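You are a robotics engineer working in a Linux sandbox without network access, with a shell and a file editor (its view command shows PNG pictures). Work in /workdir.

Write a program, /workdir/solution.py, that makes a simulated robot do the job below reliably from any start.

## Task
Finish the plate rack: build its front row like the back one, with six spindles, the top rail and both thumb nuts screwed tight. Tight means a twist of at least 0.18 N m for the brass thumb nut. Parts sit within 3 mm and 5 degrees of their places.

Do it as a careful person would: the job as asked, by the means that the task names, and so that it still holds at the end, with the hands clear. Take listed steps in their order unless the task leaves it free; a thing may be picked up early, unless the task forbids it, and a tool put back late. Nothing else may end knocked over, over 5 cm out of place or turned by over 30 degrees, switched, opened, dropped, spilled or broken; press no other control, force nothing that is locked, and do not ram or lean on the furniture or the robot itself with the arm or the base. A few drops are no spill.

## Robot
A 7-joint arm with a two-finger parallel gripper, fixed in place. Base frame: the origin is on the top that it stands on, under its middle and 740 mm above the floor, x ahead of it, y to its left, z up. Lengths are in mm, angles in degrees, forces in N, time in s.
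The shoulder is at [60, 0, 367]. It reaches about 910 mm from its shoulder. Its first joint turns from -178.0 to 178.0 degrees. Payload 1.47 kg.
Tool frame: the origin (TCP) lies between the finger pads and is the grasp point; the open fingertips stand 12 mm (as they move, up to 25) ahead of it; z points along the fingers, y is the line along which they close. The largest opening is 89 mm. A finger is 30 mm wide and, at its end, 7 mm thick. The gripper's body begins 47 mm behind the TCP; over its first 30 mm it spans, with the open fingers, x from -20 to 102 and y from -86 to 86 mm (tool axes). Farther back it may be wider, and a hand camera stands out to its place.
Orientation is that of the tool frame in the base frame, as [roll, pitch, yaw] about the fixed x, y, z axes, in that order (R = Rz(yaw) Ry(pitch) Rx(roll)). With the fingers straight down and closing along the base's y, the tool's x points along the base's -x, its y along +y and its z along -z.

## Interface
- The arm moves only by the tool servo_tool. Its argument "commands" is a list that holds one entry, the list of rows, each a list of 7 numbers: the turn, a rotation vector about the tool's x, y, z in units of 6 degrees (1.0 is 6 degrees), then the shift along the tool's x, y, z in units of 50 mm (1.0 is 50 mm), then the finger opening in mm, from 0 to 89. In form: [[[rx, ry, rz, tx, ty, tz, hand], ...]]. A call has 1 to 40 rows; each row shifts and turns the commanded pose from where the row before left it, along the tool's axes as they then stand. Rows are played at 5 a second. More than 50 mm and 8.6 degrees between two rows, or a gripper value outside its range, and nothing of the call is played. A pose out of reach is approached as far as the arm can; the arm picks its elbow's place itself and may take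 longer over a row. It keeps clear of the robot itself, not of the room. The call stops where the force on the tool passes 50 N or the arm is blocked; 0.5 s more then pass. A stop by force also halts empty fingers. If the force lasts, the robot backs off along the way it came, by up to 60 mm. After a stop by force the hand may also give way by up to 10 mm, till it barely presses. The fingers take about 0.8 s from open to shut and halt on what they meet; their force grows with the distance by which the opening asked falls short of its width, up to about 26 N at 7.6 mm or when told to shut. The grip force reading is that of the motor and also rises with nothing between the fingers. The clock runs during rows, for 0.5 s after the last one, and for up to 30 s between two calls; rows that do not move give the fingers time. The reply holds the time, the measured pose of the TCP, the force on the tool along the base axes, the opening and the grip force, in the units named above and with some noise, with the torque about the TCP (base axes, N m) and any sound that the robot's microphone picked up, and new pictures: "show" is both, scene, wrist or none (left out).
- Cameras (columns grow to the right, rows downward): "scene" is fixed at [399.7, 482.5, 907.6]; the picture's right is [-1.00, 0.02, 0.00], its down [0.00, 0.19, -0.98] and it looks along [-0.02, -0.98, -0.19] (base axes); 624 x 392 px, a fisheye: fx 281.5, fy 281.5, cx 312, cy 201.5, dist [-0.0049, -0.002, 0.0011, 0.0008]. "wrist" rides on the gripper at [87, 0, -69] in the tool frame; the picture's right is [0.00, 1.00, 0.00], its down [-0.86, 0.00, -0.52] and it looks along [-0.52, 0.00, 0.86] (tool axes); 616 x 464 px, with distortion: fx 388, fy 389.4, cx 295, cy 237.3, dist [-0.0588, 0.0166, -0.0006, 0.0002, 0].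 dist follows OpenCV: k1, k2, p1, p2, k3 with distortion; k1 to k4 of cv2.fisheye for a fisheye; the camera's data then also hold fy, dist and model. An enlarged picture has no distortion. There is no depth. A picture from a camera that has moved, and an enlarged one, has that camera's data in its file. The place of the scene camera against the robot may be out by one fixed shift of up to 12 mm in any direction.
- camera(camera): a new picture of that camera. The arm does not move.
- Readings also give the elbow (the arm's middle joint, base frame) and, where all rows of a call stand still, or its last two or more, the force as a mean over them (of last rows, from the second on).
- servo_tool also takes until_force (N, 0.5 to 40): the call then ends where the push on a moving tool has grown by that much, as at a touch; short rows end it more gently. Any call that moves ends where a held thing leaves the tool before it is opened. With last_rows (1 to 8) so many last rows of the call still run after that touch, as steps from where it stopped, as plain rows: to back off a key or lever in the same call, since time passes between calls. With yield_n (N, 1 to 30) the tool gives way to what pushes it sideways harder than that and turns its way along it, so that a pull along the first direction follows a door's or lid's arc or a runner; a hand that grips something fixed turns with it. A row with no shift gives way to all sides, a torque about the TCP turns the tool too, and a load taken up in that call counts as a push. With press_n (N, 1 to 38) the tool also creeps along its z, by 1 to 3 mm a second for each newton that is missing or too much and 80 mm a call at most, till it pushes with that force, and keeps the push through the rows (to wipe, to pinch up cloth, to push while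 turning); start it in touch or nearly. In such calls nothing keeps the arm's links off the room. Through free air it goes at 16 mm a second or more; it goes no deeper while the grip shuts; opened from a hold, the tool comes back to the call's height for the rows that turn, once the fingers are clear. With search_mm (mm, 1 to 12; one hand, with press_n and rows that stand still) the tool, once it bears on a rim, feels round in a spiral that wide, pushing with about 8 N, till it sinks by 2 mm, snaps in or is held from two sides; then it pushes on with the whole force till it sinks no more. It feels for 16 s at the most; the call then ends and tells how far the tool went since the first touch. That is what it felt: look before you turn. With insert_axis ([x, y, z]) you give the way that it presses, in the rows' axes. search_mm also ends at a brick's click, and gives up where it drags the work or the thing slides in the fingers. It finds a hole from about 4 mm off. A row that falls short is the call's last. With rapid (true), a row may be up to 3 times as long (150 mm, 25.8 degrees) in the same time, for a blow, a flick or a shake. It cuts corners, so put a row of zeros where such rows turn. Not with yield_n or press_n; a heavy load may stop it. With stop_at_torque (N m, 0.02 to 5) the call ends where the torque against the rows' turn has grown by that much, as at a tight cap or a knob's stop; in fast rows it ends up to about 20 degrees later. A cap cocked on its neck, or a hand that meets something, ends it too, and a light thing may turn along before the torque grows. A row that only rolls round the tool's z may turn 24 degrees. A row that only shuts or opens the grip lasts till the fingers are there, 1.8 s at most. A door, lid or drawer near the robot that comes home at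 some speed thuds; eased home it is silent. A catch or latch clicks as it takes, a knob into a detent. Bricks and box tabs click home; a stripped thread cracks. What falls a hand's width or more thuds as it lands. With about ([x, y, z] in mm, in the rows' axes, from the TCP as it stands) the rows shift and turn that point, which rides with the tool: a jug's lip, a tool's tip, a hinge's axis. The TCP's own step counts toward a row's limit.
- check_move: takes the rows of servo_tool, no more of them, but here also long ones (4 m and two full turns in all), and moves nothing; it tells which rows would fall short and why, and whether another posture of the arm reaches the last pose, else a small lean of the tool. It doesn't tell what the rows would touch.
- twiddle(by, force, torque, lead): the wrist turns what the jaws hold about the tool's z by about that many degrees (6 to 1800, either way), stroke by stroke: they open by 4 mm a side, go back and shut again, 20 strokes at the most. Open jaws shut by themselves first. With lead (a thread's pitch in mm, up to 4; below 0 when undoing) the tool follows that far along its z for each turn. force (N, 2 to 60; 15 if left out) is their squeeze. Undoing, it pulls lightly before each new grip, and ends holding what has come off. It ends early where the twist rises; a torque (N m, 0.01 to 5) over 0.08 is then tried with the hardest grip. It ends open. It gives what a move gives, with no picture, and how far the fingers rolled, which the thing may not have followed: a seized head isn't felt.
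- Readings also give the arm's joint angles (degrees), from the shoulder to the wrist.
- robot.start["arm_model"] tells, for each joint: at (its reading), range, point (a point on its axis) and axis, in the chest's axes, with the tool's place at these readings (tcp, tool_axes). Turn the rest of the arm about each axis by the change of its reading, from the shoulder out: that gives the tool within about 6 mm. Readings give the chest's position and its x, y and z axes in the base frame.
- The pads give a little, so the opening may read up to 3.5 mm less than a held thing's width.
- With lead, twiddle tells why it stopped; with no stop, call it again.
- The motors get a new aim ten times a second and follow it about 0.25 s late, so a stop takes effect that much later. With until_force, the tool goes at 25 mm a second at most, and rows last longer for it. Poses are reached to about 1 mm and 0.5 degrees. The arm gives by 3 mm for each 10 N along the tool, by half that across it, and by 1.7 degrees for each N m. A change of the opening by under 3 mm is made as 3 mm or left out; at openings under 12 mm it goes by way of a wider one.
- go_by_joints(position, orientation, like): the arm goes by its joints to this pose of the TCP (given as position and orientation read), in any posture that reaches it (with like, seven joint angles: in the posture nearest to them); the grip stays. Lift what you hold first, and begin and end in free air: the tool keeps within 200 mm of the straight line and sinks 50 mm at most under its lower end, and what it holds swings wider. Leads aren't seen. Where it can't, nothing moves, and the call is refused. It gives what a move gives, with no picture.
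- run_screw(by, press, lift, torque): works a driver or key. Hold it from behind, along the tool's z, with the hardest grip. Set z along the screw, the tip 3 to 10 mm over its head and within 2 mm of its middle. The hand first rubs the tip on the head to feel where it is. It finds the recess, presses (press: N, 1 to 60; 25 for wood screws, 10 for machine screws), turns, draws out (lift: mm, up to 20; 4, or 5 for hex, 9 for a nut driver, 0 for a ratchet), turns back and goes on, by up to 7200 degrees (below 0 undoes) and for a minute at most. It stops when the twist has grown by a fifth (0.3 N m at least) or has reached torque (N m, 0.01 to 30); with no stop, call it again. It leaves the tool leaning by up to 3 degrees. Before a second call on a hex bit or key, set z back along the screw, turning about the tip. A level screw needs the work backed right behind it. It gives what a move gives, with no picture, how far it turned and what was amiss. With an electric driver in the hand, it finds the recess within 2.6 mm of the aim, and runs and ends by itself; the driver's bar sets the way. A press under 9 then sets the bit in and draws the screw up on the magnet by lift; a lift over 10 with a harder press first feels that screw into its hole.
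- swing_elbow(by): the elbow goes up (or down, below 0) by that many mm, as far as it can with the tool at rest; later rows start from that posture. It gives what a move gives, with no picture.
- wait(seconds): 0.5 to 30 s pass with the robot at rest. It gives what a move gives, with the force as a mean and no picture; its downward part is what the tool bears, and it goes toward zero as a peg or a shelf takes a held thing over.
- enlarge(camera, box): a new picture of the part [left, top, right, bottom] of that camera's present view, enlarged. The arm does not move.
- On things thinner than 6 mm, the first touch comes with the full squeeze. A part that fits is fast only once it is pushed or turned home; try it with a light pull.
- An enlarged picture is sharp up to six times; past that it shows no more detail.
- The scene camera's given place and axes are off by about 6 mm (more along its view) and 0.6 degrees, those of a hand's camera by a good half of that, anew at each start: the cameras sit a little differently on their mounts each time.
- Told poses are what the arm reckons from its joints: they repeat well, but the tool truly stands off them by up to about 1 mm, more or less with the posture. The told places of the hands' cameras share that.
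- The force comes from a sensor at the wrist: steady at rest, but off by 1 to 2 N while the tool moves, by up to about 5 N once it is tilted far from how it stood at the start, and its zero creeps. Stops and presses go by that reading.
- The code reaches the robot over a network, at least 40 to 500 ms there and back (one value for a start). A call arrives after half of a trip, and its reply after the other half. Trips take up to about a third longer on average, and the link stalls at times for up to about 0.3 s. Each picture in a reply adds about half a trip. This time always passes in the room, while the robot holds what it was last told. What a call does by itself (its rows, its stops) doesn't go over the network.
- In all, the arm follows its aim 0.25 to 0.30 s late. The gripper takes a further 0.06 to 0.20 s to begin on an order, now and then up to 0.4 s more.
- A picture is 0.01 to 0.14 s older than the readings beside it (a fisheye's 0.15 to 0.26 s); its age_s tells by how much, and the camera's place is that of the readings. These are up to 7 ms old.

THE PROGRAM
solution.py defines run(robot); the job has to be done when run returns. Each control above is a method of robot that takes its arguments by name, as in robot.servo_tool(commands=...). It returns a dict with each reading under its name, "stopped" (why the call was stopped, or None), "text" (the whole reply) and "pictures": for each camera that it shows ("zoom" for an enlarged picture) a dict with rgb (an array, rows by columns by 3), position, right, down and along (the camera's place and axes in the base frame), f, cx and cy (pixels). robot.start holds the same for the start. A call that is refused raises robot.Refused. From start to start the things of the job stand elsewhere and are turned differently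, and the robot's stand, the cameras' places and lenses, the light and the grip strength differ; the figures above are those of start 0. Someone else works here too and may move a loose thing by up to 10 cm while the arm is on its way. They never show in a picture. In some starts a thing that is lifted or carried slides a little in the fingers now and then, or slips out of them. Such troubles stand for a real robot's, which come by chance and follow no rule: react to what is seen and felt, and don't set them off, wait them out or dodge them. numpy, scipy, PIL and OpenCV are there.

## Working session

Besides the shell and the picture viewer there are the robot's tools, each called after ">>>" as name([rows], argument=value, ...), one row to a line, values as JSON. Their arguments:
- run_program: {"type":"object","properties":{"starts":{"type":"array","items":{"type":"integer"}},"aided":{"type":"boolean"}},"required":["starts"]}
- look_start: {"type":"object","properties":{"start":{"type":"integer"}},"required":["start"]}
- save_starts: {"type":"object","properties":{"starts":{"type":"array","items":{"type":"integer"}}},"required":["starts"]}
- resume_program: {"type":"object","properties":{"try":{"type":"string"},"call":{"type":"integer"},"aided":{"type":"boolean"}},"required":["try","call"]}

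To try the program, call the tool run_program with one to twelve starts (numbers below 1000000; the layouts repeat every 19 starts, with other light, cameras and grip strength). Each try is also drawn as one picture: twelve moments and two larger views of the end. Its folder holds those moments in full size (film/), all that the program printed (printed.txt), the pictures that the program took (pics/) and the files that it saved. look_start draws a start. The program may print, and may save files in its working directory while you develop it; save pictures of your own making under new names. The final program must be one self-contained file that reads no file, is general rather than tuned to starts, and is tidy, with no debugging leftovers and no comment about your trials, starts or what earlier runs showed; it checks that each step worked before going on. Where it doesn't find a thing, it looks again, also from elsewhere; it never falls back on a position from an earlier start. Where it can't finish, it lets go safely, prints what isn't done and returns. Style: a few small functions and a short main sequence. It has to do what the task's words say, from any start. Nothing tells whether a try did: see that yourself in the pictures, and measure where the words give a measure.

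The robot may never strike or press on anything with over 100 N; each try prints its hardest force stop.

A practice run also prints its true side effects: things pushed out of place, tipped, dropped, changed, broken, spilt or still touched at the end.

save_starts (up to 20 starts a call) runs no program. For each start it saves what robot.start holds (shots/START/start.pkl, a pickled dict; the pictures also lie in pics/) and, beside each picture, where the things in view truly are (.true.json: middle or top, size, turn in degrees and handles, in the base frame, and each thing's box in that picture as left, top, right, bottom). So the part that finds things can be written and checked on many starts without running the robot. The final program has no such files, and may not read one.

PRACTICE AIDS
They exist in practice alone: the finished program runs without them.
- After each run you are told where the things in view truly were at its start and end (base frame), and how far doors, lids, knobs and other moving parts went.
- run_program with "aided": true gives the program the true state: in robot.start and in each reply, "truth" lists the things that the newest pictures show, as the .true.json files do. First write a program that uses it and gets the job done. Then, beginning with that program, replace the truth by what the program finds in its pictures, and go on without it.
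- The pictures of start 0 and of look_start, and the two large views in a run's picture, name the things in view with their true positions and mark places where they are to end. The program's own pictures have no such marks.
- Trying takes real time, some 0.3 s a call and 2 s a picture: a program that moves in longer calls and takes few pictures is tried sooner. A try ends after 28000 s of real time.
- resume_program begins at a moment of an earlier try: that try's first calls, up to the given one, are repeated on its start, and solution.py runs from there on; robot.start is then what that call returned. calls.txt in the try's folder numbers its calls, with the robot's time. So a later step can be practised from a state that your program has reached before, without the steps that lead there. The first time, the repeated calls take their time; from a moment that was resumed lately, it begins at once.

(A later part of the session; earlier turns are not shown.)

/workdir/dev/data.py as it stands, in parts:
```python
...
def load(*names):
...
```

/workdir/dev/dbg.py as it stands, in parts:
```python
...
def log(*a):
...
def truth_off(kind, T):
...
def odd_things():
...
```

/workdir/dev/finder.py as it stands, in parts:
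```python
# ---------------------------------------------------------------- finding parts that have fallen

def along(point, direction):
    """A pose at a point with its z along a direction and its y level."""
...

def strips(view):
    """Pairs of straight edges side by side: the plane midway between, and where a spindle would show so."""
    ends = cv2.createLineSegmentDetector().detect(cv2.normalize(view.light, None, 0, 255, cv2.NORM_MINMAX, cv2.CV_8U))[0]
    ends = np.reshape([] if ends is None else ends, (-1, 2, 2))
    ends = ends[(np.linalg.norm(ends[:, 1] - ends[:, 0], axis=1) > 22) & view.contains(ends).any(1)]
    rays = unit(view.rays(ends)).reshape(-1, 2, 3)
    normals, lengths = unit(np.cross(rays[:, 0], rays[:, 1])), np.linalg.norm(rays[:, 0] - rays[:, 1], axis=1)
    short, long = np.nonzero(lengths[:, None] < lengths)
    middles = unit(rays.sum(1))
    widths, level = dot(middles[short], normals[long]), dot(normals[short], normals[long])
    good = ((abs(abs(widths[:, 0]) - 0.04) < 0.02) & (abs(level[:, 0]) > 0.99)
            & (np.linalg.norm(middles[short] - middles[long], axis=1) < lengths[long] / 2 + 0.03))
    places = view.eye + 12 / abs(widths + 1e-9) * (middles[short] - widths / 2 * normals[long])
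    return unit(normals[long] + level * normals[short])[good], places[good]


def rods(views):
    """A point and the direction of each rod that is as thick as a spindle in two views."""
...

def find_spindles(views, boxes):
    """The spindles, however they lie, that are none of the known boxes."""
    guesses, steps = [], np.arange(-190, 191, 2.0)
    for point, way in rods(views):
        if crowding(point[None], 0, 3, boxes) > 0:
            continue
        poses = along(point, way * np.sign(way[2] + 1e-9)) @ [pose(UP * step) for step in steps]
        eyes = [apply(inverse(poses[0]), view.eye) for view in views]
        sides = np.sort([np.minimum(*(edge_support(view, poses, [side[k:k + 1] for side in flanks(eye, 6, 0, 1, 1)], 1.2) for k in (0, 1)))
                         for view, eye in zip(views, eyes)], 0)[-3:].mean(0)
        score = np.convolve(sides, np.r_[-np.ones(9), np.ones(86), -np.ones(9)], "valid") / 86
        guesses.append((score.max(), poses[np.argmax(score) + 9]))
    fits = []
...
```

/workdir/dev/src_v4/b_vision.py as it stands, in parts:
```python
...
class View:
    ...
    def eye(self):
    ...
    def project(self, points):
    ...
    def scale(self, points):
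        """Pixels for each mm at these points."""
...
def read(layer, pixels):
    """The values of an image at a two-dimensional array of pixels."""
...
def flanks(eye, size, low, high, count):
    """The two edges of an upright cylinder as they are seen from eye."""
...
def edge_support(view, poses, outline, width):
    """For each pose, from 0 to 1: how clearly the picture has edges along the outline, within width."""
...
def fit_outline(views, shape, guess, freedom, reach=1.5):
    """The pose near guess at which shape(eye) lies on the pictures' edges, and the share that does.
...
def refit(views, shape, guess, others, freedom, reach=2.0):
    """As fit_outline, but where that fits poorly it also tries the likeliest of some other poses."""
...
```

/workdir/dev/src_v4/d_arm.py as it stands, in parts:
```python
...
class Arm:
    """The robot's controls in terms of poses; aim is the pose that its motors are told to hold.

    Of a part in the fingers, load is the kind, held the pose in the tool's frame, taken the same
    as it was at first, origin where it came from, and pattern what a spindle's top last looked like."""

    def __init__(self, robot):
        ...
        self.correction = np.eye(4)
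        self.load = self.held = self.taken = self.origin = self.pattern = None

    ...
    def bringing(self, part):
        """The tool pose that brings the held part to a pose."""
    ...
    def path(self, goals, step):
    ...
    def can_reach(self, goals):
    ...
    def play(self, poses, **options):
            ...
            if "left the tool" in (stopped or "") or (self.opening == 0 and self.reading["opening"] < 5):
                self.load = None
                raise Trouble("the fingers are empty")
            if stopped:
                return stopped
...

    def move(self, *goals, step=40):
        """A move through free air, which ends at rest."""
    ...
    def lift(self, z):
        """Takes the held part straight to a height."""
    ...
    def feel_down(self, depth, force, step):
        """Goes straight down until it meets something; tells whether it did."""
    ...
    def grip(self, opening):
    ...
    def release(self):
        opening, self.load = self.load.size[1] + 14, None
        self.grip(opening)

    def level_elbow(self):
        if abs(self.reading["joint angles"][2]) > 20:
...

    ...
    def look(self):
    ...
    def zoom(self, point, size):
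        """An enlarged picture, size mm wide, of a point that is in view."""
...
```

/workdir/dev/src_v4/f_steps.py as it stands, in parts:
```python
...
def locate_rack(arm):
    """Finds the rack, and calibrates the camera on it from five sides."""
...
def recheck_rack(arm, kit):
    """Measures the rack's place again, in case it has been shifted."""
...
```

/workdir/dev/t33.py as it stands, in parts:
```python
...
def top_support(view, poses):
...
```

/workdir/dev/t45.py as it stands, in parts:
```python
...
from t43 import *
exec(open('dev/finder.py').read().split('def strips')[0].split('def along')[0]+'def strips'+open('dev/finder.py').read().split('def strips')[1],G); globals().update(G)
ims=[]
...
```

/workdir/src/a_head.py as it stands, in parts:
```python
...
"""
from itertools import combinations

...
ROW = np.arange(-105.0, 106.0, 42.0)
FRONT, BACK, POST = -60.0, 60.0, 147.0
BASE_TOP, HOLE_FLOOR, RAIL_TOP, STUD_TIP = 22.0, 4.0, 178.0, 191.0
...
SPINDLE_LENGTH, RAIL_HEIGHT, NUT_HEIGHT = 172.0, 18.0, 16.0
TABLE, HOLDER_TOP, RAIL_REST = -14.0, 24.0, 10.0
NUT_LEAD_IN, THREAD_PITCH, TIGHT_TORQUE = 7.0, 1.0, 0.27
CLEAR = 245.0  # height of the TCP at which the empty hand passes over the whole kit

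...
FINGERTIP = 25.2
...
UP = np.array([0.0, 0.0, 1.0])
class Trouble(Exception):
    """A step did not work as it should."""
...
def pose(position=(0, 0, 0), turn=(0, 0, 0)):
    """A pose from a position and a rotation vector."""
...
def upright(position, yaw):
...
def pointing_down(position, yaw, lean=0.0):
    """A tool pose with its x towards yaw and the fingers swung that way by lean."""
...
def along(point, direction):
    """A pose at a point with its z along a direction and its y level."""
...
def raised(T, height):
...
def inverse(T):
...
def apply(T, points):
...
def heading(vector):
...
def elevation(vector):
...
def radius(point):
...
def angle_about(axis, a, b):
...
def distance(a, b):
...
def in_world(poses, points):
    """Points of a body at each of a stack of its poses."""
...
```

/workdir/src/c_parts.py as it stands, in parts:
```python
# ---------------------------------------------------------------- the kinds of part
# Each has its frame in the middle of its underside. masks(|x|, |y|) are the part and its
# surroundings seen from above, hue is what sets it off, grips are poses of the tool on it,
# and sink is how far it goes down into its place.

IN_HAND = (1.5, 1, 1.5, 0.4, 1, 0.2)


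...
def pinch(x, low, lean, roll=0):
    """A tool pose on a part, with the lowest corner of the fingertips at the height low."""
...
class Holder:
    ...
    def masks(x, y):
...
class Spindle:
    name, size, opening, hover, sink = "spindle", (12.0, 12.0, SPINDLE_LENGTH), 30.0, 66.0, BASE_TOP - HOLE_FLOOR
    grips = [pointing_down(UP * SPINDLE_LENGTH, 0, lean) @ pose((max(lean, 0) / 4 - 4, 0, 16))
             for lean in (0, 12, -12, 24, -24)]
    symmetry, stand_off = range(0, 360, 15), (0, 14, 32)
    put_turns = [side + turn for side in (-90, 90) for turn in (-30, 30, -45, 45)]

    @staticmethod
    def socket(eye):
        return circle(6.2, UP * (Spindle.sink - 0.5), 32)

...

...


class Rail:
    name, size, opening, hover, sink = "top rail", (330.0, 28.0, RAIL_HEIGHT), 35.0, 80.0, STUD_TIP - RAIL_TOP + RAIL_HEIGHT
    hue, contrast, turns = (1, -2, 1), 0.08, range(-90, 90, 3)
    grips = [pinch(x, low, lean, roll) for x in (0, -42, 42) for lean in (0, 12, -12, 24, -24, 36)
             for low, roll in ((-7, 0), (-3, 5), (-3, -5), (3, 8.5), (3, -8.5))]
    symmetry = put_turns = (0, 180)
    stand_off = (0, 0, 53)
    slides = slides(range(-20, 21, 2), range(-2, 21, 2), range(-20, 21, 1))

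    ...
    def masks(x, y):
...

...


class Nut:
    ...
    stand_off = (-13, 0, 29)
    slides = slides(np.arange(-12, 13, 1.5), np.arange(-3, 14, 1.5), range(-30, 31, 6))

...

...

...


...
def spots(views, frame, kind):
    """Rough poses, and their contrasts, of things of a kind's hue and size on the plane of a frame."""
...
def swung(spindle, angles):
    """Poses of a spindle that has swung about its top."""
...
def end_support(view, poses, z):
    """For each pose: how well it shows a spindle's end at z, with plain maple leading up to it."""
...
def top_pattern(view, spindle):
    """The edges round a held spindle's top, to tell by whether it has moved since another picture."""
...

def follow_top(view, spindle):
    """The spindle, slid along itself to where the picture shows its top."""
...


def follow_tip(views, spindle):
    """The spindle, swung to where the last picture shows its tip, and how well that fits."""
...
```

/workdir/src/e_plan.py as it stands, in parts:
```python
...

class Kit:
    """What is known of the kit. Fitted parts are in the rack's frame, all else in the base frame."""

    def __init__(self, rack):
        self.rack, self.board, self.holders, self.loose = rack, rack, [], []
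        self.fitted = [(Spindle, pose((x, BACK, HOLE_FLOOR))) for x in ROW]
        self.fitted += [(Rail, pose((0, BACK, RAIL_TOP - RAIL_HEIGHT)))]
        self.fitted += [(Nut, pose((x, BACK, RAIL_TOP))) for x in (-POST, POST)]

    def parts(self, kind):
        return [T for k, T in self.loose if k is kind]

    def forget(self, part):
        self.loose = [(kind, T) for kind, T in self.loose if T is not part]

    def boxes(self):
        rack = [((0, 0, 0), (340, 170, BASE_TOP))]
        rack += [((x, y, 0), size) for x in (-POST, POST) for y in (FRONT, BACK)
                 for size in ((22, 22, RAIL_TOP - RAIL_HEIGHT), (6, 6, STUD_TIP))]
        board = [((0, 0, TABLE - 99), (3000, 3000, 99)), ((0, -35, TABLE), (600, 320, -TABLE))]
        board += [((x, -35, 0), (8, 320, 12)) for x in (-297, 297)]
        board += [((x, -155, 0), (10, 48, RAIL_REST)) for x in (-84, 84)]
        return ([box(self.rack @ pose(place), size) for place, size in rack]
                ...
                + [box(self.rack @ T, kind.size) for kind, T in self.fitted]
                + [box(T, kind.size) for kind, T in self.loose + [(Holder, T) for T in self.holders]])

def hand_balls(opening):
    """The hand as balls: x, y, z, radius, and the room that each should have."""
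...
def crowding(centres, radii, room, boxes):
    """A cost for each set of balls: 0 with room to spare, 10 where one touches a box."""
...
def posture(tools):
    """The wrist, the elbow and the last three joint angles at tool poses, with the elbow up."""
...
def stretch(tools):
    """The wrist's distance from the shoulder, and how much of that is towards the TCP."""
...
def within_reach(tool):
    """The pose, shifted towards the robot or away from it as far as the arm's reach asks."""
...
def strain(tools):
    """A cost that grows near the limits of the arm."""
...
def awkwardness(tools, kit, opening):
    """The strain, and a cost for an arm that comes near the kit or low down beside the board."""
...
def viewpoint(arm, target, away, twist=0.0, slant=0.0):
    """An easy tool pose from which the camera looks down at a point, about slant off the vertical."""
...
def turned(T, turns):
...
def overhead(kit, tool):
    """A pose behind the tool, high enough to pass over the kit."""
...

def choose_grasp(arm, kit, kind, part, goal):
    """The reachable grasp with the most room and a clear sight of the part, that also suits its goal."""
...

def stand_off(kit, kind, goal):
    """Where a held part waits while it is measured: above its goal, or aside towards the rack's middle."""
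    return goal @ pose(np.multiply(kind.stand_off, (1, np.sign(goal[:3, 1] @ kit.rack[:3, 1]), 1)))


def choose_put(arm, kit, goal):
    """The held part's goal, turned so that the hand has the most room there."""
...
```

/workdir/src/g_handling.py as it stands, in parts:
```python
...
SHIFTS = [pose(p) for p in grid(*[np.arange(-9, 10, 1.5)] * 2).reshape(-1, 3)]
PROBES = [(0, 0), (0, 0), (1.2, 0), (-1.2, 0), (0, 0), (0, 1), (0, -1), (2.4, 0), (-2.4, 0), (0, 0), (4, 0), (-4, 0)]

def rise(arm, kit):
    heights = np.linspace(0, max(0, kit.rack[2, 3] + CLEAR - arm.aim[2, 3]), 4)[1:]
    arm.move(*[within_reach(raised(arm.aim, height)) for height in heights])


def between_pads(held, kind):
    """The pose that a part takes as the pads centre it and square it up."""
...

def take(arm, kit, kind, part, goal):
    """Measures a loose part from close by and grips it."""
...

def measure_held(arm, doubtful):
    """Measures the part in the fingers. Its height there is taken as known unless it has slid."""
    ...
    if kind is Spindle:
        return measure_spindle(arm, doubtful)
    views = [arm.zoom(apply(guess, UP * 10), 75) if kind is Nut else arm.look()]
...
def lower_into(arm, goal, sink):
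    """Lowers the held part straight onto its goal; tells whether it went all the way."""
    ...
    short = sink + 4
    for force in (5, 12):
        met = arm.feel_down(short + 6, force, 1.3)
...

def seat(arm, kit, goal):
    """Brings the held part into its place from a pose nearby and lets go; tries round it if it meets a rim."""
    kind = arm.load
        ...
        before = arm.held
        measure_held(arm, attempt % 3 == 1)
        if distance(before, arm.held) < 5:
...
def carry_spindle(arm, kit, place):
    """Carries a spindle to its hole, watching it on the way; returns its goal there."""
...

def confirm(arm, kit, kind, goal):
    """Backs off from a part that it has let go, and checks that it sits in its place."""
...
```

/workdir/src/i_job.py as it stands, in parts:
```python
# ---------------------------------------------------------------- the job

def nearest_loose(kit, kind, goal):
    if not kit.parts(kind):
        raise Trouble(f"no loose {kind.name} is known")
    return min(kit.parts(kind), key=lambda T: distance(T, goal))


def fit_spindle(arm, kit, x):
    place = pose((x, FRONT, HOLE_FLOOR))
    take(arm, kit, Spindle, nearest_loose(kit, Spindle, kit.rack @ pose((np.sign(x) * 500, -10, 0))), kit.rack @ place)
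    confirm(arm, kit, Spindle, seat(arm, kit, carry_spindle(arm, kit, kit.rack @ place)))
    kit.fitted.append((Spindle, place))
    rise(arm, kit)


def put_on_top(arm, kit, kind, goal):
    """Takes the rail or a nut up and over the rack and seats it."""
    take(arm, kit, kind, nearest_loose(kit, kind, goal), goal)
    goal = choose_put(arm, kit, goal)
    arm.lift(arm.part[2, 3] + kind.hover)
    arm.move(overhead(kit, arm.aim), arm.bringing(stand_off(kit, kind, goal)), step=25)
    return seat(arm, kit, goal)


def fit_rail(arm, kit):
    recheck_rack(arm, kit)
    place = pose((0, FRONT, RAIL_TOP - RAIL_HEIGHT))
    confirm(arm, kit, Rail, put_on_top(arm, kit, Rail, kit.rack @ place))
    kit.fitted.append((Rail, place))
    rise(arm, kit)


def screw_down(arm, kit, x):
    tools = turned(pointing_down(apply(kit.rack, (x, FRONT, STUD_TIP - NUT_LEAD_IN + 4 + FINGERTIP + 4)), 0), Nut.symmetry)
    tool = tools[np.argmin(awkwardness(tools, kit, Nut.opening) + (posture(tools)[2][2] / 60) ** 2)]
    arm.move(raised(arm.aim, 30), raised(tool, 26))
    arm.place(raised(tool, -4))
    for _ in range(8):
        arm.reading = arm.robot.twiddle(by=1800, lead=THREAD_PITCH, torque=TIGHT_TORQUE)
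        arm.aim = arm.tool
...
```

View /workdir/pics/m.png

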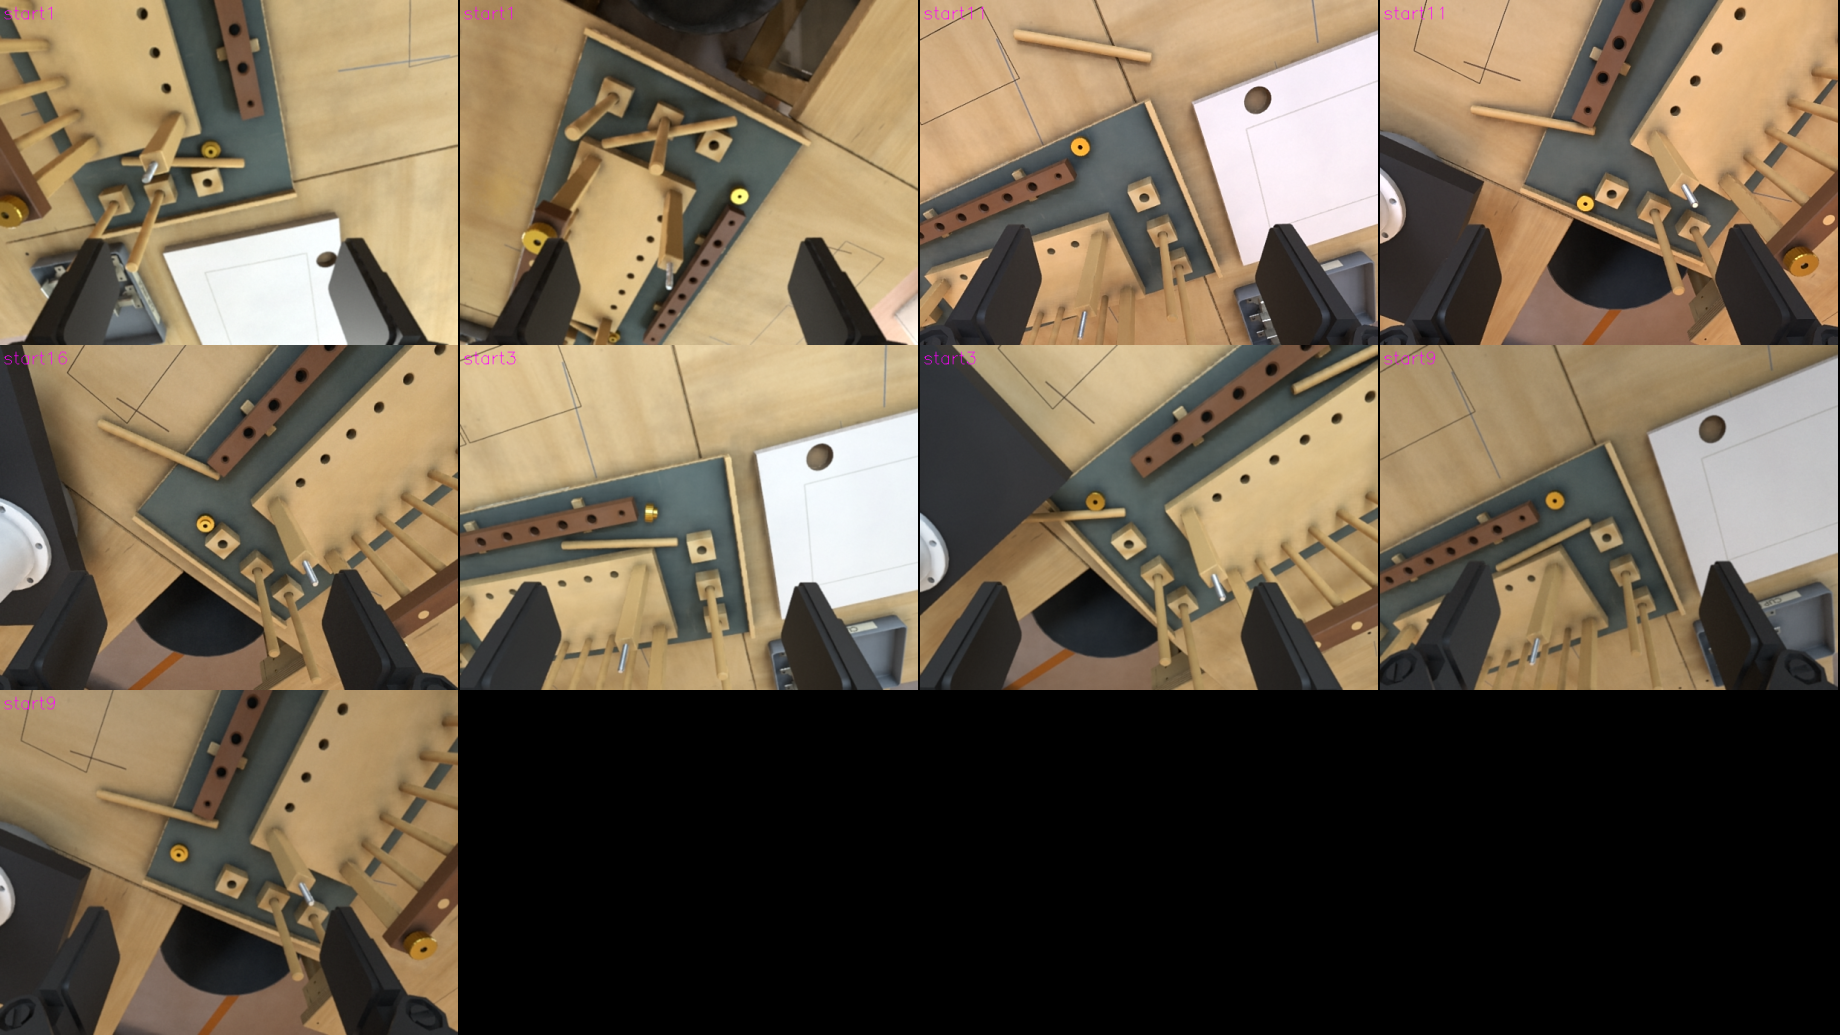

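```bash
cd /workdir; python - <<'EOF'
def sub(f, a, b, n=1):
    s=open(f).read(); assert a in s, (f, a); open(f,'w').write(s.replace(a,b,n))
def cut(f, a, b, new):
    s=open(f).read(); i=s.index(a); j=s.index(b,i) if b else len(s); open(f,'w').write(s[:i]+new+s[j:])
sub('src/a_head.py','from itertools import combinations','from itertools import combinations, product')
# ---- parts
c='src/c_parts.py'
cut(c,'# Each has its frame','IN_HAND','''# Each has its frame in the middle of its underside. masks(|x|, |y|) are the part and its
# surroundings seen from above, hue is what sets it off, grips are poses of the tool on it,
# sink is how far it goes down into its place, and pushes are the forces tried there.
# A fallen one is tried in each of its tumbles, and is pinched at one of its waists.

''')
sub(c,'''    put_turns = [side + turn for side in (-90, 90) for turn in (-30, 30, -45, 45)]
''','''    put_turns = [side + turn for side in (-90, 90) for turn in (-30, 30, -45, 45)]
    count, pushes, waists = 6, (5, 12), (160, 140, 115, 86)
    tumbles = slides((0, -5, 5), (0, -7, 7), (0, -3, 3))
''')
sub(c,'''    name, size, opening, hover, sink = "spindle", (12.0, 12.0, SPINDLE_LENGTH), 30.0, 66.0, BASE_TOP - HOLE_FLOOR
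''','''    name, size, opening, hover = "spindle", (12.0, 12.0, SPINDLE_LENGTH), 30.0, 66.0
    sink = BASE_TOP - HOLE_FLOOR
''')
sub(c,'''    name, size, opening, hover, sink = "top rail", (330.0, 28.0, RAIL_HEIGHT), 35.0, 80.0, STUD_TIP - RAIL_TOP + RAIL_HEIGHT
''','''    name, size, opening, hover = "top rail", (330.0, 28.0, RAIL_HEIGHT), 35.0, 80.0
    count, pushes, sink = 1, (5, 12, 20), STUD_TIP - RAIL_TOP + RAIL_HEIGHT
''')
sub(c,'''    grips = [pinch(x, low, lean, roll) for x in (0, -42, 42) for lean in (0, 12, -12, 24, -24, 36)
             for low, roll in ((-7, 0), (-3, 5), (-3, -5), (3, 8.5), (3, -8.5))]
''','''    grips = [pinch(x, low, lean, side * roll) for x in (0, -42, 42) for lean in (0, 12, -12, 24, -24, 36)
             for low, roll in ((-7, 0), (2, 0), (-3, 5), (3, 8.5), (-7, 16), (1.5, 16))
             for side in ((1, -1) if roll else (1,))]
''')
sub(c,'''    slides = slides(range(-20, 21, 2)''','''    tumbles = [pose(UP * z, (roll, pitch, 0)) for z in (0, -9) for roll in (0, -25, 25) for pitch in (0, -4, 4)]
    slides = slides(range(-20, 21, 2)''')
sub(c,'''    slides = slides(np.arange(-12, 13, 1.5)''','''    count, pushes, waists = 2, (5, 12), (10.5,)
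    tumbles = [upright((0, 0, 0), yaw) @ pose(turn=(0, tilt, 0))
               for tilt, step in ((0, 360), (38, 45), (90, 30), (140, 45), (180, 360)) for yaw in range(0, 360, step)]
    slides = slides(np.arange(-12, 13, 1.5)''')
cut(c,'def follow_top(','def follow_tip(','''def top_support(view, spindle, moves):
    return np.max([end_support(view, spindle @ moves @ inverse(spindle) @ T, SPINDLE_LENGTH)
                   for T in swung(spindle, (0, -10, 10, -20, 20))], 0)


def follow_top(view, spindle):
    """The spindle, slid along itself to where the picture shows its top."""
    moves = slides(range(-6, 7, 2), -np.arange(-4, 46, 0.4), [0])
    rows = view.project(in_world(spindle @ moves, UP[None] * SPINDLE_LENGTH))[:, 0, 1]
    top, aside = apply(spindle, UP * SPINDLE_LENGTH), abs(moves[:, 0, 3])
    unmoved = abs(rows - view.project(top)[1]) < 1.5 * view.scale(top)
    best = np.argmax(top_support(view, spindle, moves) * (1 - aside / 30) * np.where(unmoved, 1.3, 1))
    return spindle if unmoved[best] else spindle @ moves[np.argmin(abs(rows - rows[best]) + 99 * aside)]


''')
f=open('dev/finder.py').read()
open(c,'a').write('''# ---------------------------------------------------------------- finding parts that have fallen

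'''+f[f.index('def strips'):f.index('def find_spindles')]+'''def spot_spindles(views, boxes):
    """The middles of what may be spindles, lying in any way outside the known boxes, and their scores."""
    guesses, window = [], np.r_[-np.ones(9), np.ones(86), -np.ones(9)] / 86
    for point, way in rods(views):
        if crowding(point[None], 0, 3, boxes) > 0:
            continue
        poses = along(point, way * np.sign(way[2] + 1e-9)) @ slides([0], range(-190, 191, 2), [0])
        edges = [flanks(apply(inverse(poses[0]), view.eye), 6, 0, 1, 1) for view in views]
        sides = [np.min([edge_support(view, poses, (points[[k]], ways[[k]]), 1.2) for k in (0, 1)], 0)
                 for view, (points, ways) in zip(views, edges)]
        score = np.convolve(np.sort(sides, 0)[-3:].mean(0), window, "valid")
        guesses.append((poses[np.argmax(score) + 9], score.max()))
    found = []
    for guess, score in sorted(guesses, key=lambda guess: -guess[1])[:20]:
        spindle, share = fit_outline(views, Spindle.outline, guess, (3, 3, 5, 2, 2, 0.01), 2.5)
        found += [(middle_of(Spindle, spindle), share * score)] if share * score > 0.15 else []
    return found


def spot_fallen(views, frame, kind, boxes):
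    """The middles of what may be parts of a kind round a frame on the mat, likeliest first."""
    if kind is Spindle:
        found = spot_spindles(views, boxes)
    else:
        found = [(raised(T, kind.size[2]), contrast) for z in (-5, 2, 9, 17, 25, 33, 186, 196)
                 for T, contrast in spots(views, raised(frame, z - kind.size[2]), kind)]
    return [T for T, _ in sorted(found, key=lambda spot: -spot[1])]


def middle_of(kind, part):
    return part @ pose(UP * kind.size[2] / 2)


def fit_fallen(views, kind, middle):
    """The pose in which a part fits the views best near a guess at its middle, and the share that fits."""
    def settle(middle, turns):
        part = middle @ pose(-UP * kind.size[2] / 2)
        for reach in (4.0, 1.5):
            part, share = fit_outline(views, kind.outline, part, (4, 4, 4, turns, turns, 3 * (kind is Rail) + 0.01), reach)
        return part, share

    for _ in range(2):
        part, share = max((settle(middle @ T, 12 if kind is Nut else 3) for T in kind.tumbles), key=lambda fit: fit[1])
        middle = middle_of(kind, part)
    level = settle(pose(middle[:3, 3], (0, 0, heading(middle[:3, 0]))) @ pose(turn=(180 * (middle[2, 2] < 0), 0, 0)), 0.01)
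    log('fallen', kind.name, round(share, 2), round(level[1], 2), 'tilt', round(90 - elevation(part[:3, 2]), 1), truth_off(kind, part))
    return level if level[1] > share - 0.05 and abs(part[2, 2]) > 0.98 else (part, share)


''')
# ---- arm
d='src/d_arm.py'
cut(d,'    Of a part in the fingers','    def __init__','''    Of a part in the fingers, load is the kind, held the pose in the tool's frame and origin where
    it came from; pattern is what a spindle's top last looked like, and slid whether it has moved."""

''')
sub(d,'self.load = self.held = self.taken = self.origin = self.pattern = None','self.load = self.held = self.origin = self.pattern = self.slid = None')
sub(d,'''        opening, self.load = self.load.size[1] + 14, None
        self.grip(opening)
''','''        self.load = None
        self.grip(min(self.reading["opening"] + 14, 89))
''')
# ---- plan
e='src/e_plan.py'
cut(e,'class Kit:','    def boxes','''class Kit:
    """What is known of the kit. Fitted parts are in the rack's frame, all else in the base frame.

    loose parts are ready to be taken, fallen ones are not, and suspect is where one may have gone."""

    def __init__(self, rack):
        self.rack, self.board, self.suspect = rack, rack, rack
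        self.holders, self.loose, self.fallen = [], [], []
        self.fitted = [(Spindle, pose((x, BACK, HOLE_FLOOR))) for x in ROW]
        self.fitted += [(Rail, pose((0, BACK, RAIL_TOP - RAIL_HEIGHT)))]
        self.fitted += [(Nut, pose((x, BACK, RAIL_TOP))) for x in (-POST, POST)]

    def parts(self, kind):
        return [T for k, T in self.loose if k is kind]

    def known(self, kind):
        return self.parts(kind) + [self.rack @ T for k, T in self.fitted if k is kind]

    def forget(self, part):
        self.loose = [(kind, T) for kind, T in self.loose if T is not part]

''')
sub(e,'self.loose + [(Holder','self.loose + self.fallen + [(Holder')
cut(e,'def choose_grasp','def stand_off','''def column(kit, tool, extra=0.0):
    """Poses straight above a tool pose, up to where the hand, and what hangs below it, clears the kit."""
    top = kit.rack[2, 3] + CLEAR + 60 * (1 + tool[2, 2]) + extra
    return [within_reach(raised(tool, height)) for height in np.linspace(0, max(top - tool[2, 3], 0), 5)[1:]]


def passable(arm, kit, goals):
    """Whether the arm can go through these poses without the hand touching the kit."""
    balls = hand_balls(arm.opening)
    centres = in_world(np.array(arm.path(goals, 10)), balls[:, :3])
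    return crowding(centres, *balls[:, 3:].T, kit.boxes()).max() < 9 and arm.can_reach(goals)


def choose_grasp(arm, kit, kind, part, goal):
    """The reachable grasp with the most room and a clear sight of the part, that also suits its goal."""
    grips = np.array(kind.grips)
    grasps = turned(part, kind.symmetry)[:, None] @ grips
    hovers = raised(grasps, kind.hover)
    later = awkwardness(raised(turned(goal, kind.put_turns)[:, None] @ grips, 20), kit, kind.opening).min(0)
    sight = np.linspace((hovers @ arm.mount)[..., :3, 3], apply(part, UP * kind.size[2]), 16, axis=-2)
    skew = 3 * (1 + grips[:, 2, 2]) + 8 * abs(grips[:, 2, 1]) + (grips[:, 0, 3] / 40) ** 2
    depth = grips[:, 2, 3] + FINGERTIP * grips[:, 2, 2]
    cost = (awkwardness(grasps, kit, kind.opening) + awkwardness(hovers, kit, kind.opening) + later + skew
            + crowding(sight[..., :-2, :], 0, 10, kit.boxes()) / 3 + (depth - depth.min()) / 12 * (kind is Rail)).ravel()
    for k in np.argsort(cost)[:min(120, np.sum(cost < 25))]:
        grasp, hover = grasps.reshape(-1, 4, 4)[k], hovers.reshape(-1, 4, 4)[k]
        if passable(arm, kit, [overhead(kit, hover), hover, grasp]):
            log('option', kind.name, np.sum(cost < cost[k]), round(cost[k], 2), 'r', radius(grasp[:3, 3]).round(), 'lean', np.degrees(np.arcsin(grasp[2, 0])).round(), 'roll', np.degrees(np.arcsin(grasp[2, 1])).round(), 'at', apply(inverse(part), apply(grasp, UP * FINGERTIP)).round(), 'span', stretch(grasp)[0].round(), np.round(posture(grasp)[2]))
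            return grasp
    raise Trouble(f"the {kind.name} is out of reach")


''')
open(e,'a').write('''def pinches(kind, part):
    """Ways to pinch a fallen part along a level line: its frames, the tool's poses, and how slight each hold is."""
    middle, ways = middle_of(kind, part), []
    for end in (1, -1) if kind is Spindle else (1,):
        frames = turned(along(middle[:3, 3], end * middle[:3, 2]) @ pose(-UP * kind.size[2] / 2), kind.symmetry)
        for frame, waist, lean in product(frames[abs(frames[:, 2, 1]) < 0.05], kind.waists, range(-60, 61, 15)):
            tool = pointing_down(apply(frame, UP * waist), heading(frame[:3, 1]) - 90, lean)
            ways += [(frame, tool @ pose((side, 0, depth - FINGERTIP)), (6 / depth) ** 2 + (side / 14) ** 2)
                     for side in (-10, 0, 10) for depth in (3, 4.5, 6, 8, 11, 15)]
    return [np.array(values) for values in zip(*ways)]


def resting_places(kit, kind, part):
    """Poses in which to set a fallen part down, and a cost for each.

    A spindle goes into a free holder. A nut goes upright on the mat, or, if that is too far
    to turn it at once, on its edge over the hole of a holder."""
    free = [T for T in kit.holders if all(distance(T, other) > 20 for other in kit.parts(Spindle))]
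    if kind is Spindle:
        options = [(T, np.eye(4), 0.0) for T in free]
    elif elevation(part[:3, 2]) < -25:
        options = [(raised(T, HOLDER_TOP + 12), pose(turn=(0, tilt, 0)) @ pose(-UP * 10.5), (abs(tilt) - 90) / 8)
                   for T in free for tilt in (90, -90, 100, -100)]
    else:
        mat = [kit.board @ pose((x, -150, 10.5)) for x in (-250, -200, -140, 140, 200, 250)]
        options = [(raised(T, abs(tilt) / 10), pose(turn=(0, tilt, 0)) @ pose(-UP * 10.5), abs(tilt) / 8)
                   for T in mat if all(distance(T, other) > 40 for other in kit.parts(Nut)) for tilt in (0, 15, -15)]
    return (np.concatenate([turned(T, kind.symmetry) @ tilted for T, tilted, _ in options]),
            np.repeat([cost for *_, cost in options], len(kind.symmetry)))


def transfer(kit, kind, start, end):
    """Tool poses that take a held part up from one pose, turn it in free air and bring it down over another."""
    return column(kit, start, 0.8 * kind.size[2]) + column(kit, end, 0.8 * kind.size[2])[::-1]


def choose_regrasp(arm, kit, kind, part):
    """For a fallen part: its frame, a grasp on it, and a more upright pose in which that grasp can leave it."""
    (frames, grasps, slight), (rests, rest_costs) = pinches(kind, part), resting_places(kit, kind, part)
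    costs, options = slight + awkwardness(grasps, kit, arm.opening), []
    for k in np.argsort(costs)[:min(400, np.sum(costs < 14))]:
        puts = rests @ inverse(frames[k]) @ grasps[k]
        able = np.flatnonzero((puts[:, 2, 2] < 0.05) & (strain(puts) < 10))
        totals = costs[k] + rest_costs[able] + awkwardness(puts[able], kit, arm.opening)
        options += [(totals[j], k, rests[able[j]], puts[able[j]]) for j in np.argsort(totals)[:3] if totals[j] < 20]
    log('regrasp options', np.sum(costs < 14), len(options))
    for total, k, rest, put in sorted(options, key=lambda option: option[0])[:150]:
        way = [*column(kit, grasps[k])[::-1], grasps[k], *transfer(kit, kind, grasps[k], put), put]
        if passable(arm, kit, way):
            log('regrasp', round(total, 1), round(costs[k], 1), round(slight[k], 1), 'leans', [round(float(np.degrees(np.arctan2(T[2, 0], -T[2, 2])))) for T in (grasps[k], put)], 'tip at', apply(inverse(frames[k]), apply(grasps[k], UP * FINGERTIP)), 'rest', apply(inverse(kit.rack), rest[:3, 3]), round(90 - elevation(rest[:3, 2])), np.round(posture(put)[2]))
            return frames[k], grasps[k], rest
    raise Trouble(f"the fallen {kind.name} is out of reach")


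''')
# ---- handling
g='src/g_handling.py'
cut(g,'def rise','def between_pads','''def rise(arm, kit):
    arm.move(*column(kit, arm.aim))


''')
cut(g,'def take(','def measure_held','''def close_on(arm, kind, part, grasp, extra=0.0):
    """Comes straight down to a grasp, or up to extra beyond it until the fingertips touch, and grips."""
    arm.place(raised(grasp, min(kind.hover - 15, arm.aim[2, 3] - grasp[2, 3])))
    if arm.feel_down(arm.tool[2, 3] - grasp[2, 3] + extra, 5 if extra else 8, 2 if extra else 5):
        log('touched', arm.tool[2, 3] - grasp[2, 3])
        if arm.tool[2, 3] > grasp[2, 3] + 3:
            raise Trouble(f"the fingers met something on their way to the {kind.name}")
        arm.move(raised(arm.aim, 0.5))
    arm.grip(0)
    if abs(arm.reading["opening"] - kind.size[1]) > 3.5:
        raise Trouble(f"the fingers missed the {kind.name}")
    arm.load, arm.origin, arm.slid = kind, part, False
    arm.held = between_pads(inverse(arm.tool) @ part, kind)


def take(arm, kit, kind, part, goal):
    """Measures a loose part from close by and grips it."""
    kit.forget(part)
    kit.suspect = part
    arm.grip(kind.opening)
    grasp = choose_grasp(arm, kit, kind, part, goal)
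    part = part @ upright((0, 0, 0), angle_about(part[:3, 2], part[:3, 1], -grasp[:3, 1]))
    hover = raised(grasp, kind.hover)
    arm.move(overhead(kit, hover))
    arm.level_elbow()
    arm.move(hover)
    seen, support = refit([arm.look()], kind.outline, part, part @ SHIFTS, (2, 2, 0.3, 0.2, 0.2, 1))
    log('hover', kind.name, round(support, 2), (inverse(part) @ seen)[:3, 3])
    if support < 0.4:
        raise Trouble(f"the {kind.name} is not where it was")
    close_on(arm, kind, seen, seen @ inverse(part) @ grasp)


def see_gap(arm):
    return arm.zoom(apply(arm.tool, (3, 0, 0)), 75)


def see_length(arm):
    return arm.zoom(apply(arm.tool, UP * 115), 180)


def watch_spindle(arm):
    """A view of the finger gap; the held spindle is measured anew if it seems to have slid."""
    gap, before = see_gap(arm), arm.part
    changed = np.corrcoef(top_pattern(gap, before), arm.pattern)[0, 1] < 0.55
    slid = follow_top(gap, before) if changed else before
    if slid is not before:
        views = [gap, see_length(arm)]
        fits = [fit_outline(views, Spindle.outline, T, IN_HAND, 1.2) for T in (before, slid)] + [follow_tip(views, slid)]
        best = np.argmax([share + bonus for (_, share), bonus in zip(fits, (0.07, 0.05, 0))])
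        log('SLID', best, (inverse(before) @ slid)[:3, 3], np.round([f[1] * 100 for f in fits]), (inverse(before) @ fits[best][0])[:3, 3], truth_off(Spindle, fits[best][0]))
        if best:
            arm.held, arm.slid = inverse(arm.tool) @ fits[best][0], True
    arm.pattern = top_pattern(gap, arm.part)
    return gap


def feel_spindle(arm, kit):
    """Touches the base with the held spindle to learn how far it stands out, and looks for both its ends."""
    surface = kit.rack[2, 3] + BASE_TOP
    if arm.feel_down(arm.tool[2, 3] - surface - SPINDLE_LENGTH + 26, 4, 1.3):
        log('felt', round(surface - arm.part[2, 3], 1))
        arm.held = inverse(arm.tool) @ raised(arm.part, surface - arm.part[2, 3])
    arm.lift(surface + 14)
    views, moves = [see_gap(arm), see_length(arm)], slides(np.arange(-16, 16, 0.4), [0], [0])
    guess = arm.part @ moves[np.argmax(top_support(views[0], arm.part, moves))]
    fits = [fit_outline(views, Spindle.outline, arm.part, IN_HAND, 1.2), follow_tip(views, guess), follow_tip(views, arm.part)]
    seen = max(fits, key=lambda fit: fit[1])[0]
    log('felt spindle', np.round([f[1] * 100 for f in fits]), (inverse(arm.part) @ guess)[0, 3].round(1), (inverse(arm.part) @ seen)[:3, 3], truth_off(Spindle, seen))
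    arm.held, arm.pattern, arm.slid = inverse(arm.tool) @ seen, top_pattern(views[0], seen), False


def measure_spindle(arm, kit, doubtful):
    """Measures the held spindle; by touch as well if it has slid, is in doubt or is not seen clearly."""
    gap = watch_spindle(arm)
    views = [gap, arm.zoom(arm.part[:3, 3], 70)]
    seen, share = fit_outline(views, Spindle.outline, arm.part, IN_HAND, 2.0)
    log('held spindle', round(share, 2), end_support(views[1], seen[None], 0), (inverse(arm.part) @ seen)[:3, 3], truth_off(Spindle, seen))
    if doubtful or arm.slid or share < 0.5 or end_support(views[1], seen[None], 0) < 0.12:
        return feel_spindle(arm, kit)
    arm.held, arm.pattern = inverse(arm.tool) @ seen, top_pattern(gap, seen)


''')
sub(g,'def measure_held(arm, doubtful):','def measure_held(arm, kit, doubtful):')
sub(g,'return measure_spindle(arm, doubtful)','return measure_spindle(arm, kit, doubtful)')
sub(g,'measure_held(arm, attempt % 3 == 1)','measure_held(arm, kit, attempt % 3 == 1)')
sub(g,'for force in (5, 12):','for force in arm.load.pushes:')
sub(g,'''    """Brings the held part into its place from a pose nearby and lets go; tries round it if it meets a rim."""''','''    """Brings the held part into its place from a pose nearby, feeling round it if it meets a rim."""''')
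sub(g,'''                return goal
        waiting''','''                return confirm(arm, kind, goal)
        waiting''')
cut(g,'def confirm(',None,'')
sub(g,'def seat(','''def confirm(arm, kind, goal):
    """Backs off from a part that it has let go, and checks that it sits in its place."""
    arm.move(*[within_reach(raised(arm.aim, share * kind.hover)) for share in (0.5, 1)])
    top = UP * kind.size[2]
    view = arm.look() if kind is Rail else arm.zoom(apply(goal, top), 60)
    seen, share = refit([view], kind.outline, goal, goal @ SHIFTS, (2, 2, 0.3, 0.2, 0.2, 1))
    log('confirm', kind.name, round(share, 2), apply(seen, top) - apply(goal, top), truth_off(kind, seen))
    if share < 0.35 or np.linalg.norm(apply(seen, top) - apply(goal, top)) > 3.5:
        raise Trouble(f"the {kind.name} does not sit in its place")
    return seen


def seat(''')
open('src/h_recovery.py','w').write('''# ---------------------------------------------------------------- getting a lost part back

def ring(arm, kit, point, size=None):
    """Views of a point from up to four sides: whole pictures, or enlarged ones that are size mm wide."""
    arm.opening, views = 89, []
    for side in ((0, 15), (-90, -25), (0, -25), (90, -25)):
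        tool = overhead(kit, viewpoint(arm, point, 340 if size else 400, *side))
        if arm.can_reach([tool]):
            arm.move(tool)
            arm.level_elbow()
            views.append(arm.zoom(point, size) if size else arm.look())
    return views


def search(arm, kit, kind):
    """Looks for a part that is not accounted for: first where it was last, then all over the kit."""
    known, tried = [middle_of(kind, T) for T in kit.known(kind)], []
    places = [kit.suspect] + [kit.board @ pose((x, y, 0)) for y in (-50, -230, 110) for x in (-220, 220, 0)]
    for place in places:
        frame = upright((*place[:2, 3], kit.rack[2, 3]), 0)
        views = ring(arm, kit, apply(frame, UP * 40))
        guesses = spot_fallen(views, frame, kind, kit.boxes()) if len(views) > 1 else []
        log('search', kind.name, apply(inverse(kit.rack), frame[:3, 3]).round(), len(views), [apply(inverse(kit.rack), g[:3, 3]).round().tolist() for g in guesses[:4]])
        for _ in range(2):
            guesses = [T for T in guesses if all(distance(T, other) > 20 for other in known + tried)]
            views = ring(arm, kit, guesses[0][:3, 3], max(kind.size) + 70) if guesses else []
            if len(views) > 1:
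                part, share = fit_fallen(views, kind, guesses[0])
                if share > 0.47 and all(distance(middle_of(kind, part), other) > 12 for other in known):
                    return part
                tried.append(guesses[0])
    raise Trouble(f"the {kind.name} was not found")


def set_down(arm, kit, rest):
    """Carries the held part over the kit to a resting place, feels it in and lets go."""
    kit.suspect = rest
    arm.move(*transfer(kit, arm.load, arm.aim, arm.bringing(rest)), step=20)
    for probe in PROBES[1:]:
        if lower_into(arm, rest @ pose((*probe, 0)), HOLDER_TOP):
            break
    arm.release()
    rise(arm, kit)


def set_right(arm, kit, kind, part):
    """Picks a fallen part up and sets it down more upright."""
    arm.grip(kind.size[1] + 11)
    frame, grasp, rest = choose_regrasp(arm, kit, kind, part)
    arm.move(*column(kit, grasp)[::-1], raised(grasp, 25))
    close_on(arm, kind, frame, grasp, 1.5)
    set_down(arm, kit, rest)


def recover(arm, kit, kind):
    """Finds a missing part and, if need be, regrasps it until it stands as it should."""
    for _ in range(5):
        kit.fallen = [entry for entry in kit.fallen if entry[0] is not kind]
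        part = kit.suspect = search(arm, kit, kind)
        if kind is Rail or elevation(part[:3, 2]) > 84:
            return part
        try:
            set_right(arm, kit, kind, part)
        except Trouble:
            kit.fallen.append((kind, part))
            raise
    raise Trouble(f"the {kind.name} does not stay upright")


def let_go(arm, kit):
    """Frees the hand after a trouble: what it holds goes back to where it came from."""
    if arm.opening == 0:
        kit.suspect = arm.tool
    try:
        if arm.load:
            set_down(arm, kit, arm.origin)
    except Trouble as trouble:
        print(f"While putting a part back, {trouble}.")
    if arm.opening == 0:
        arm.release()
    rise(arm, kit)


''')
open('src/i_job.py','w').write('''# ---------------------------------------------------------------- the job

def next_part(arm, kit, kind, near):
    """The part to take next: a missing one if there is any, else the loose one nearest to a pose."""
    if len(kit.known(kind)) < 2 * kind.count and (kit.retries < 2 or not kit.parts(kind)):
        return recover(arm, kit, kind)
    return min(kit.parts(kind), key=lambda T: distance(T, near))


def fit_spindle(arm, kit, x):
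    place = pose((x, FRONT, HOLE_FLOOR))
    part = next_part(arm, kit, Spindle, kit.rack @ pose((np.sign(x) * 500, -10, 0)))
    take(arm, kit, Spindle, part, kit.rack @ place)
    seat(arm, kit, carry_spindle(arm, kit, kit.rack @ place))
    kit.fitted.append((Spindle, place))


def put_on_top(arm, kit, kind, place):
    """Takes the rail or a nut up and over the rack and seats it."""
    recheck_rack(arm, kit)
    goal = kit.rack @ place
    take(arm, kit, kind, next_part(arm, kit, kind, goal), goal)
    goal = choose_put(arm, kit, goal)
    arm.lift(arm.part[2, 3] + kind.hover)
    arm.move(overhead(kit, arm.aim), arm.bringing(stand_off(kit, kind, goal)), step=25)
    seen = seat(arm, kit, goal)
    kit.fitted.append((kind, pose(apply(inverse(kit.rack), seen[:3, 3]))))


def screw_down(arm, kit):
    """Screws the nut that was put on last down until it is tight."""
    nut = kit.rack @ kit.fitted[-1][1]
    tools = turned(pointing_down(apply(nut, UP * (FINGERTIP + 8)), 0), Nut.symmetry)
    tool = tools[np.argmin(awkwardness(tools, kit, Nut.opening) + (posture(tools)[2][2] / 60) ** 2)]
    arm.opening = Nut.opening
    arm.move(raised(tool, 30))
    arm.place(raised(tool, -4))
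    for _ in range(8):
        stopped, rolled = arm.screw()
        kit.wound[len(kit.fitted)] = kit.wound.get(len(kit.fitted), 0) + rolled
        if stopped:
            break
    if "rose to the torque" not in (stopped or ""):
        raise Trouble("the thumb nut does not get tight")
    if kit.wound[len(kit.fitted)] < 0.8 * 360 * (STUD_TIP - NUT_LEAD_IN - RAIL_TOP) / THREAD_PITCH:
        raise Trouble("the thumb nut jams before it is down")


def persist(arm, kit, step, *details):
    """Does a step and lifts the hand clear; after a trouble it frees the hand and tries again."""
    for kit.retries in range(ATTEMPTS):
        try:
            if kit.retries:
                recheck_rack(arm, kit)
            step(arm, kit, *details)
            return rise(arm, kit)
        except Trouble as trouble:
            print(f"Trouble: {trouble}.")
            log('TROUBLE', trouble, apply(inverse(kit.rack), arm.tool[:3, 3]).round(), odd_things())
            let_go(arm, kit)
    raise Trouble(f"{ATTEMPTS} attempts failed")


def run(robot):
    steps = [("finding the parts", take_stock)]
    steps += [(f"spindle {k + 1}", fit_spindle, ROW[k]) for k in (2, 1, 0, 3, 4, 5)]
    steps += [("the top rail", put_on_top, Rail, pose((0, FRONT, RAIL_TOP - RAIL_HEIGHT)))]
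    for side, x in (("first", -POST), ("second", POST)):
        steps += [(f"putting on the {side} nut", put_on_top, Nut, pose((x, FRONT, STUD_TIP - NUT_LEAD_IN))),
                  (f"tightening the {side} nut", screw_down)]
    arm = Arm(robot)
    try:
        kit = locate_rack(arm)
        while steps:
            persist(arm, kit, *steps[0][1:])
            steps.pop(0)
        recheck_rack(arm, kit)
        print("The front row is built and both thumb nuts are tight.")
    except (Trouble, robot.Refused) as trouble:
        print(f"Stopped, because {trouble}. Not done: {', '.join(step[0] for step in steps)}.")
''')
sub('src/a_head.py','CLEAR = 245.0','ATTEMPTS = 6\nCLEAR = 245.0')
sub(e,'''        self.holders, self.loose, self.fallen = [], [], []
''','''        self.holders, self.loose, self.fallen = [], [], []
        self.retries, self.wound = 0, {}
''')
sub(d,'''    def level_elbow''','''    def screw(self):
        """Turns what lies between the fingers; returns why that stopped, or None, and how far they rolled."""
        self.reading = self.robot.twiddle(by=1800, lead=THREAD_PITCH, torque=TIGHT_TORQUE)
        self.aim, self.opening = self.tool, self.reading["opening"]
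        return self.reading["stopped"], float(self.reading["fingers rolled"])

    def level_elbow''')
EOF
tail -c 120 src/c_parts.py | head -3; python - <<'EOF'
import pickle
D=pickle.load(open('/workdir/runs/028_start42/calls.pkl','rb'))
for c in D['calls']:
    if c['name']=='twiddle': print({k:v for k,v in c['r'].items() if k in('fingers rolled','stopped')}, c['r']['text'][-260:].replace('\n',' | '))
EOF
```

```text
 1), truth_off(kind, part))
    return level if level[1] > share - 0.05 and abs(part[2, 2]) > 0.98 else (part, share)

{'stopped': None, 'fingers rolled': 1060.0} 04, 0.01] | opening: 38.7 | finger_force: 0.0 | joint angles: [21.1, 23.5, -22.8, 85.1, 10.0, 73.0, 156.6] | elbow: [218.0, 39.0, 616.1] | chest position: [0.0, 0.1, 367.0] | chest axes: [[1.0, 0.0, 0.0], [0.0, 1.0, 0.0], [0.0, 0.0, 1.0]] | fingers rolled: 1060.0 | strokes: 7
{'stopped': None, 'fingers rolled': 900.0} -0.01, 0.0] | opening: 38.7 | finger_force: 0.0 | joint angles: [19.8, 23.0, -20.9, 86.2, 8.9, 71.8, 157.8] | elbow: [216.1, 36.1, 618.1] | chest position: [0.0, 0.1, 367.0] | chest axes: [[1.0, 0.0, 0.0], [0.0, 1.0, 0.0], [0.0, 0.0, 1.0]] | fingers rolled: 900.0 | strokes: 6
{'stopped': 'the twist at the wrist rose to the torque asked for', 'fingers rolled': 444.0} , 22.7, 15.8, 86.3, -6.0, 71.5, -104.6] | elbow: [220.1, -12.1, 618.0] | chest position: [0.0, 0.1, 367.0] | chest axes: [[1.0, 0.0, 0.0], [0.0, 1.0, 0.0], [0.0, 0.0, 1.0]] | fingers rolled: 444.0 | strokes: 7 | stopped: the twist at the wrist rose to the torque asked for
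{'stopped': None, 'fingers rolled': 1060.0} 5, 0.01] | opening: 38.7 | finger_force: 0.1 | joint angles: [35.7, 45.0, -13.3, 49.8, 10.0, 85.9, 155.9] | elbow: [265.1, 131.9, 537.9] | chest position: [0.0, 0.1, 367.0] | chest axes: [[1.0, 0.0, 0.0], [0.0, 1.0, 0.0], [0.0, 0.0, 1.0]] | fingers rolled: 1060.0 | strokes: 7
{'stopped': None, 'fingers rolled': 900.0} .01, 0.0] | opening: 38.7 | finger_force: 0.0 | joint angles: [37.7, 44.1, -16.3, 52.2, 11.3, 84.1, 155.9] | elbow: [259.1, 135.0, 542.0] | chest position: [0.0, 0.1, 367.0] | chest axes: [[1.0, 0.0, 0.0], [0.0, 1.0, 0.0], [0.0, 0.0, 1.0]] | fingers rolled: 900.0 | strokes: 6
{'stopped': 'the twist at the wrist rose to the torque asked for', 'fingers rolled': 207.0} 1, 44.0, 12.8, 52.0, -8.9, 84.1, -22.1] | elbow: [277.1, 104.9, 542.2] | chest position: [0.0, 0.1, 367.0] | chest axes: [[1.0, 0.0, 0.0], [0.0, 1.0, 0.0], [0.0, 0.0, 1.0]] | fingers rolled: 207.0 | strokes: 4 | stopped: the twist at the wrist rose to the torque asked for
```

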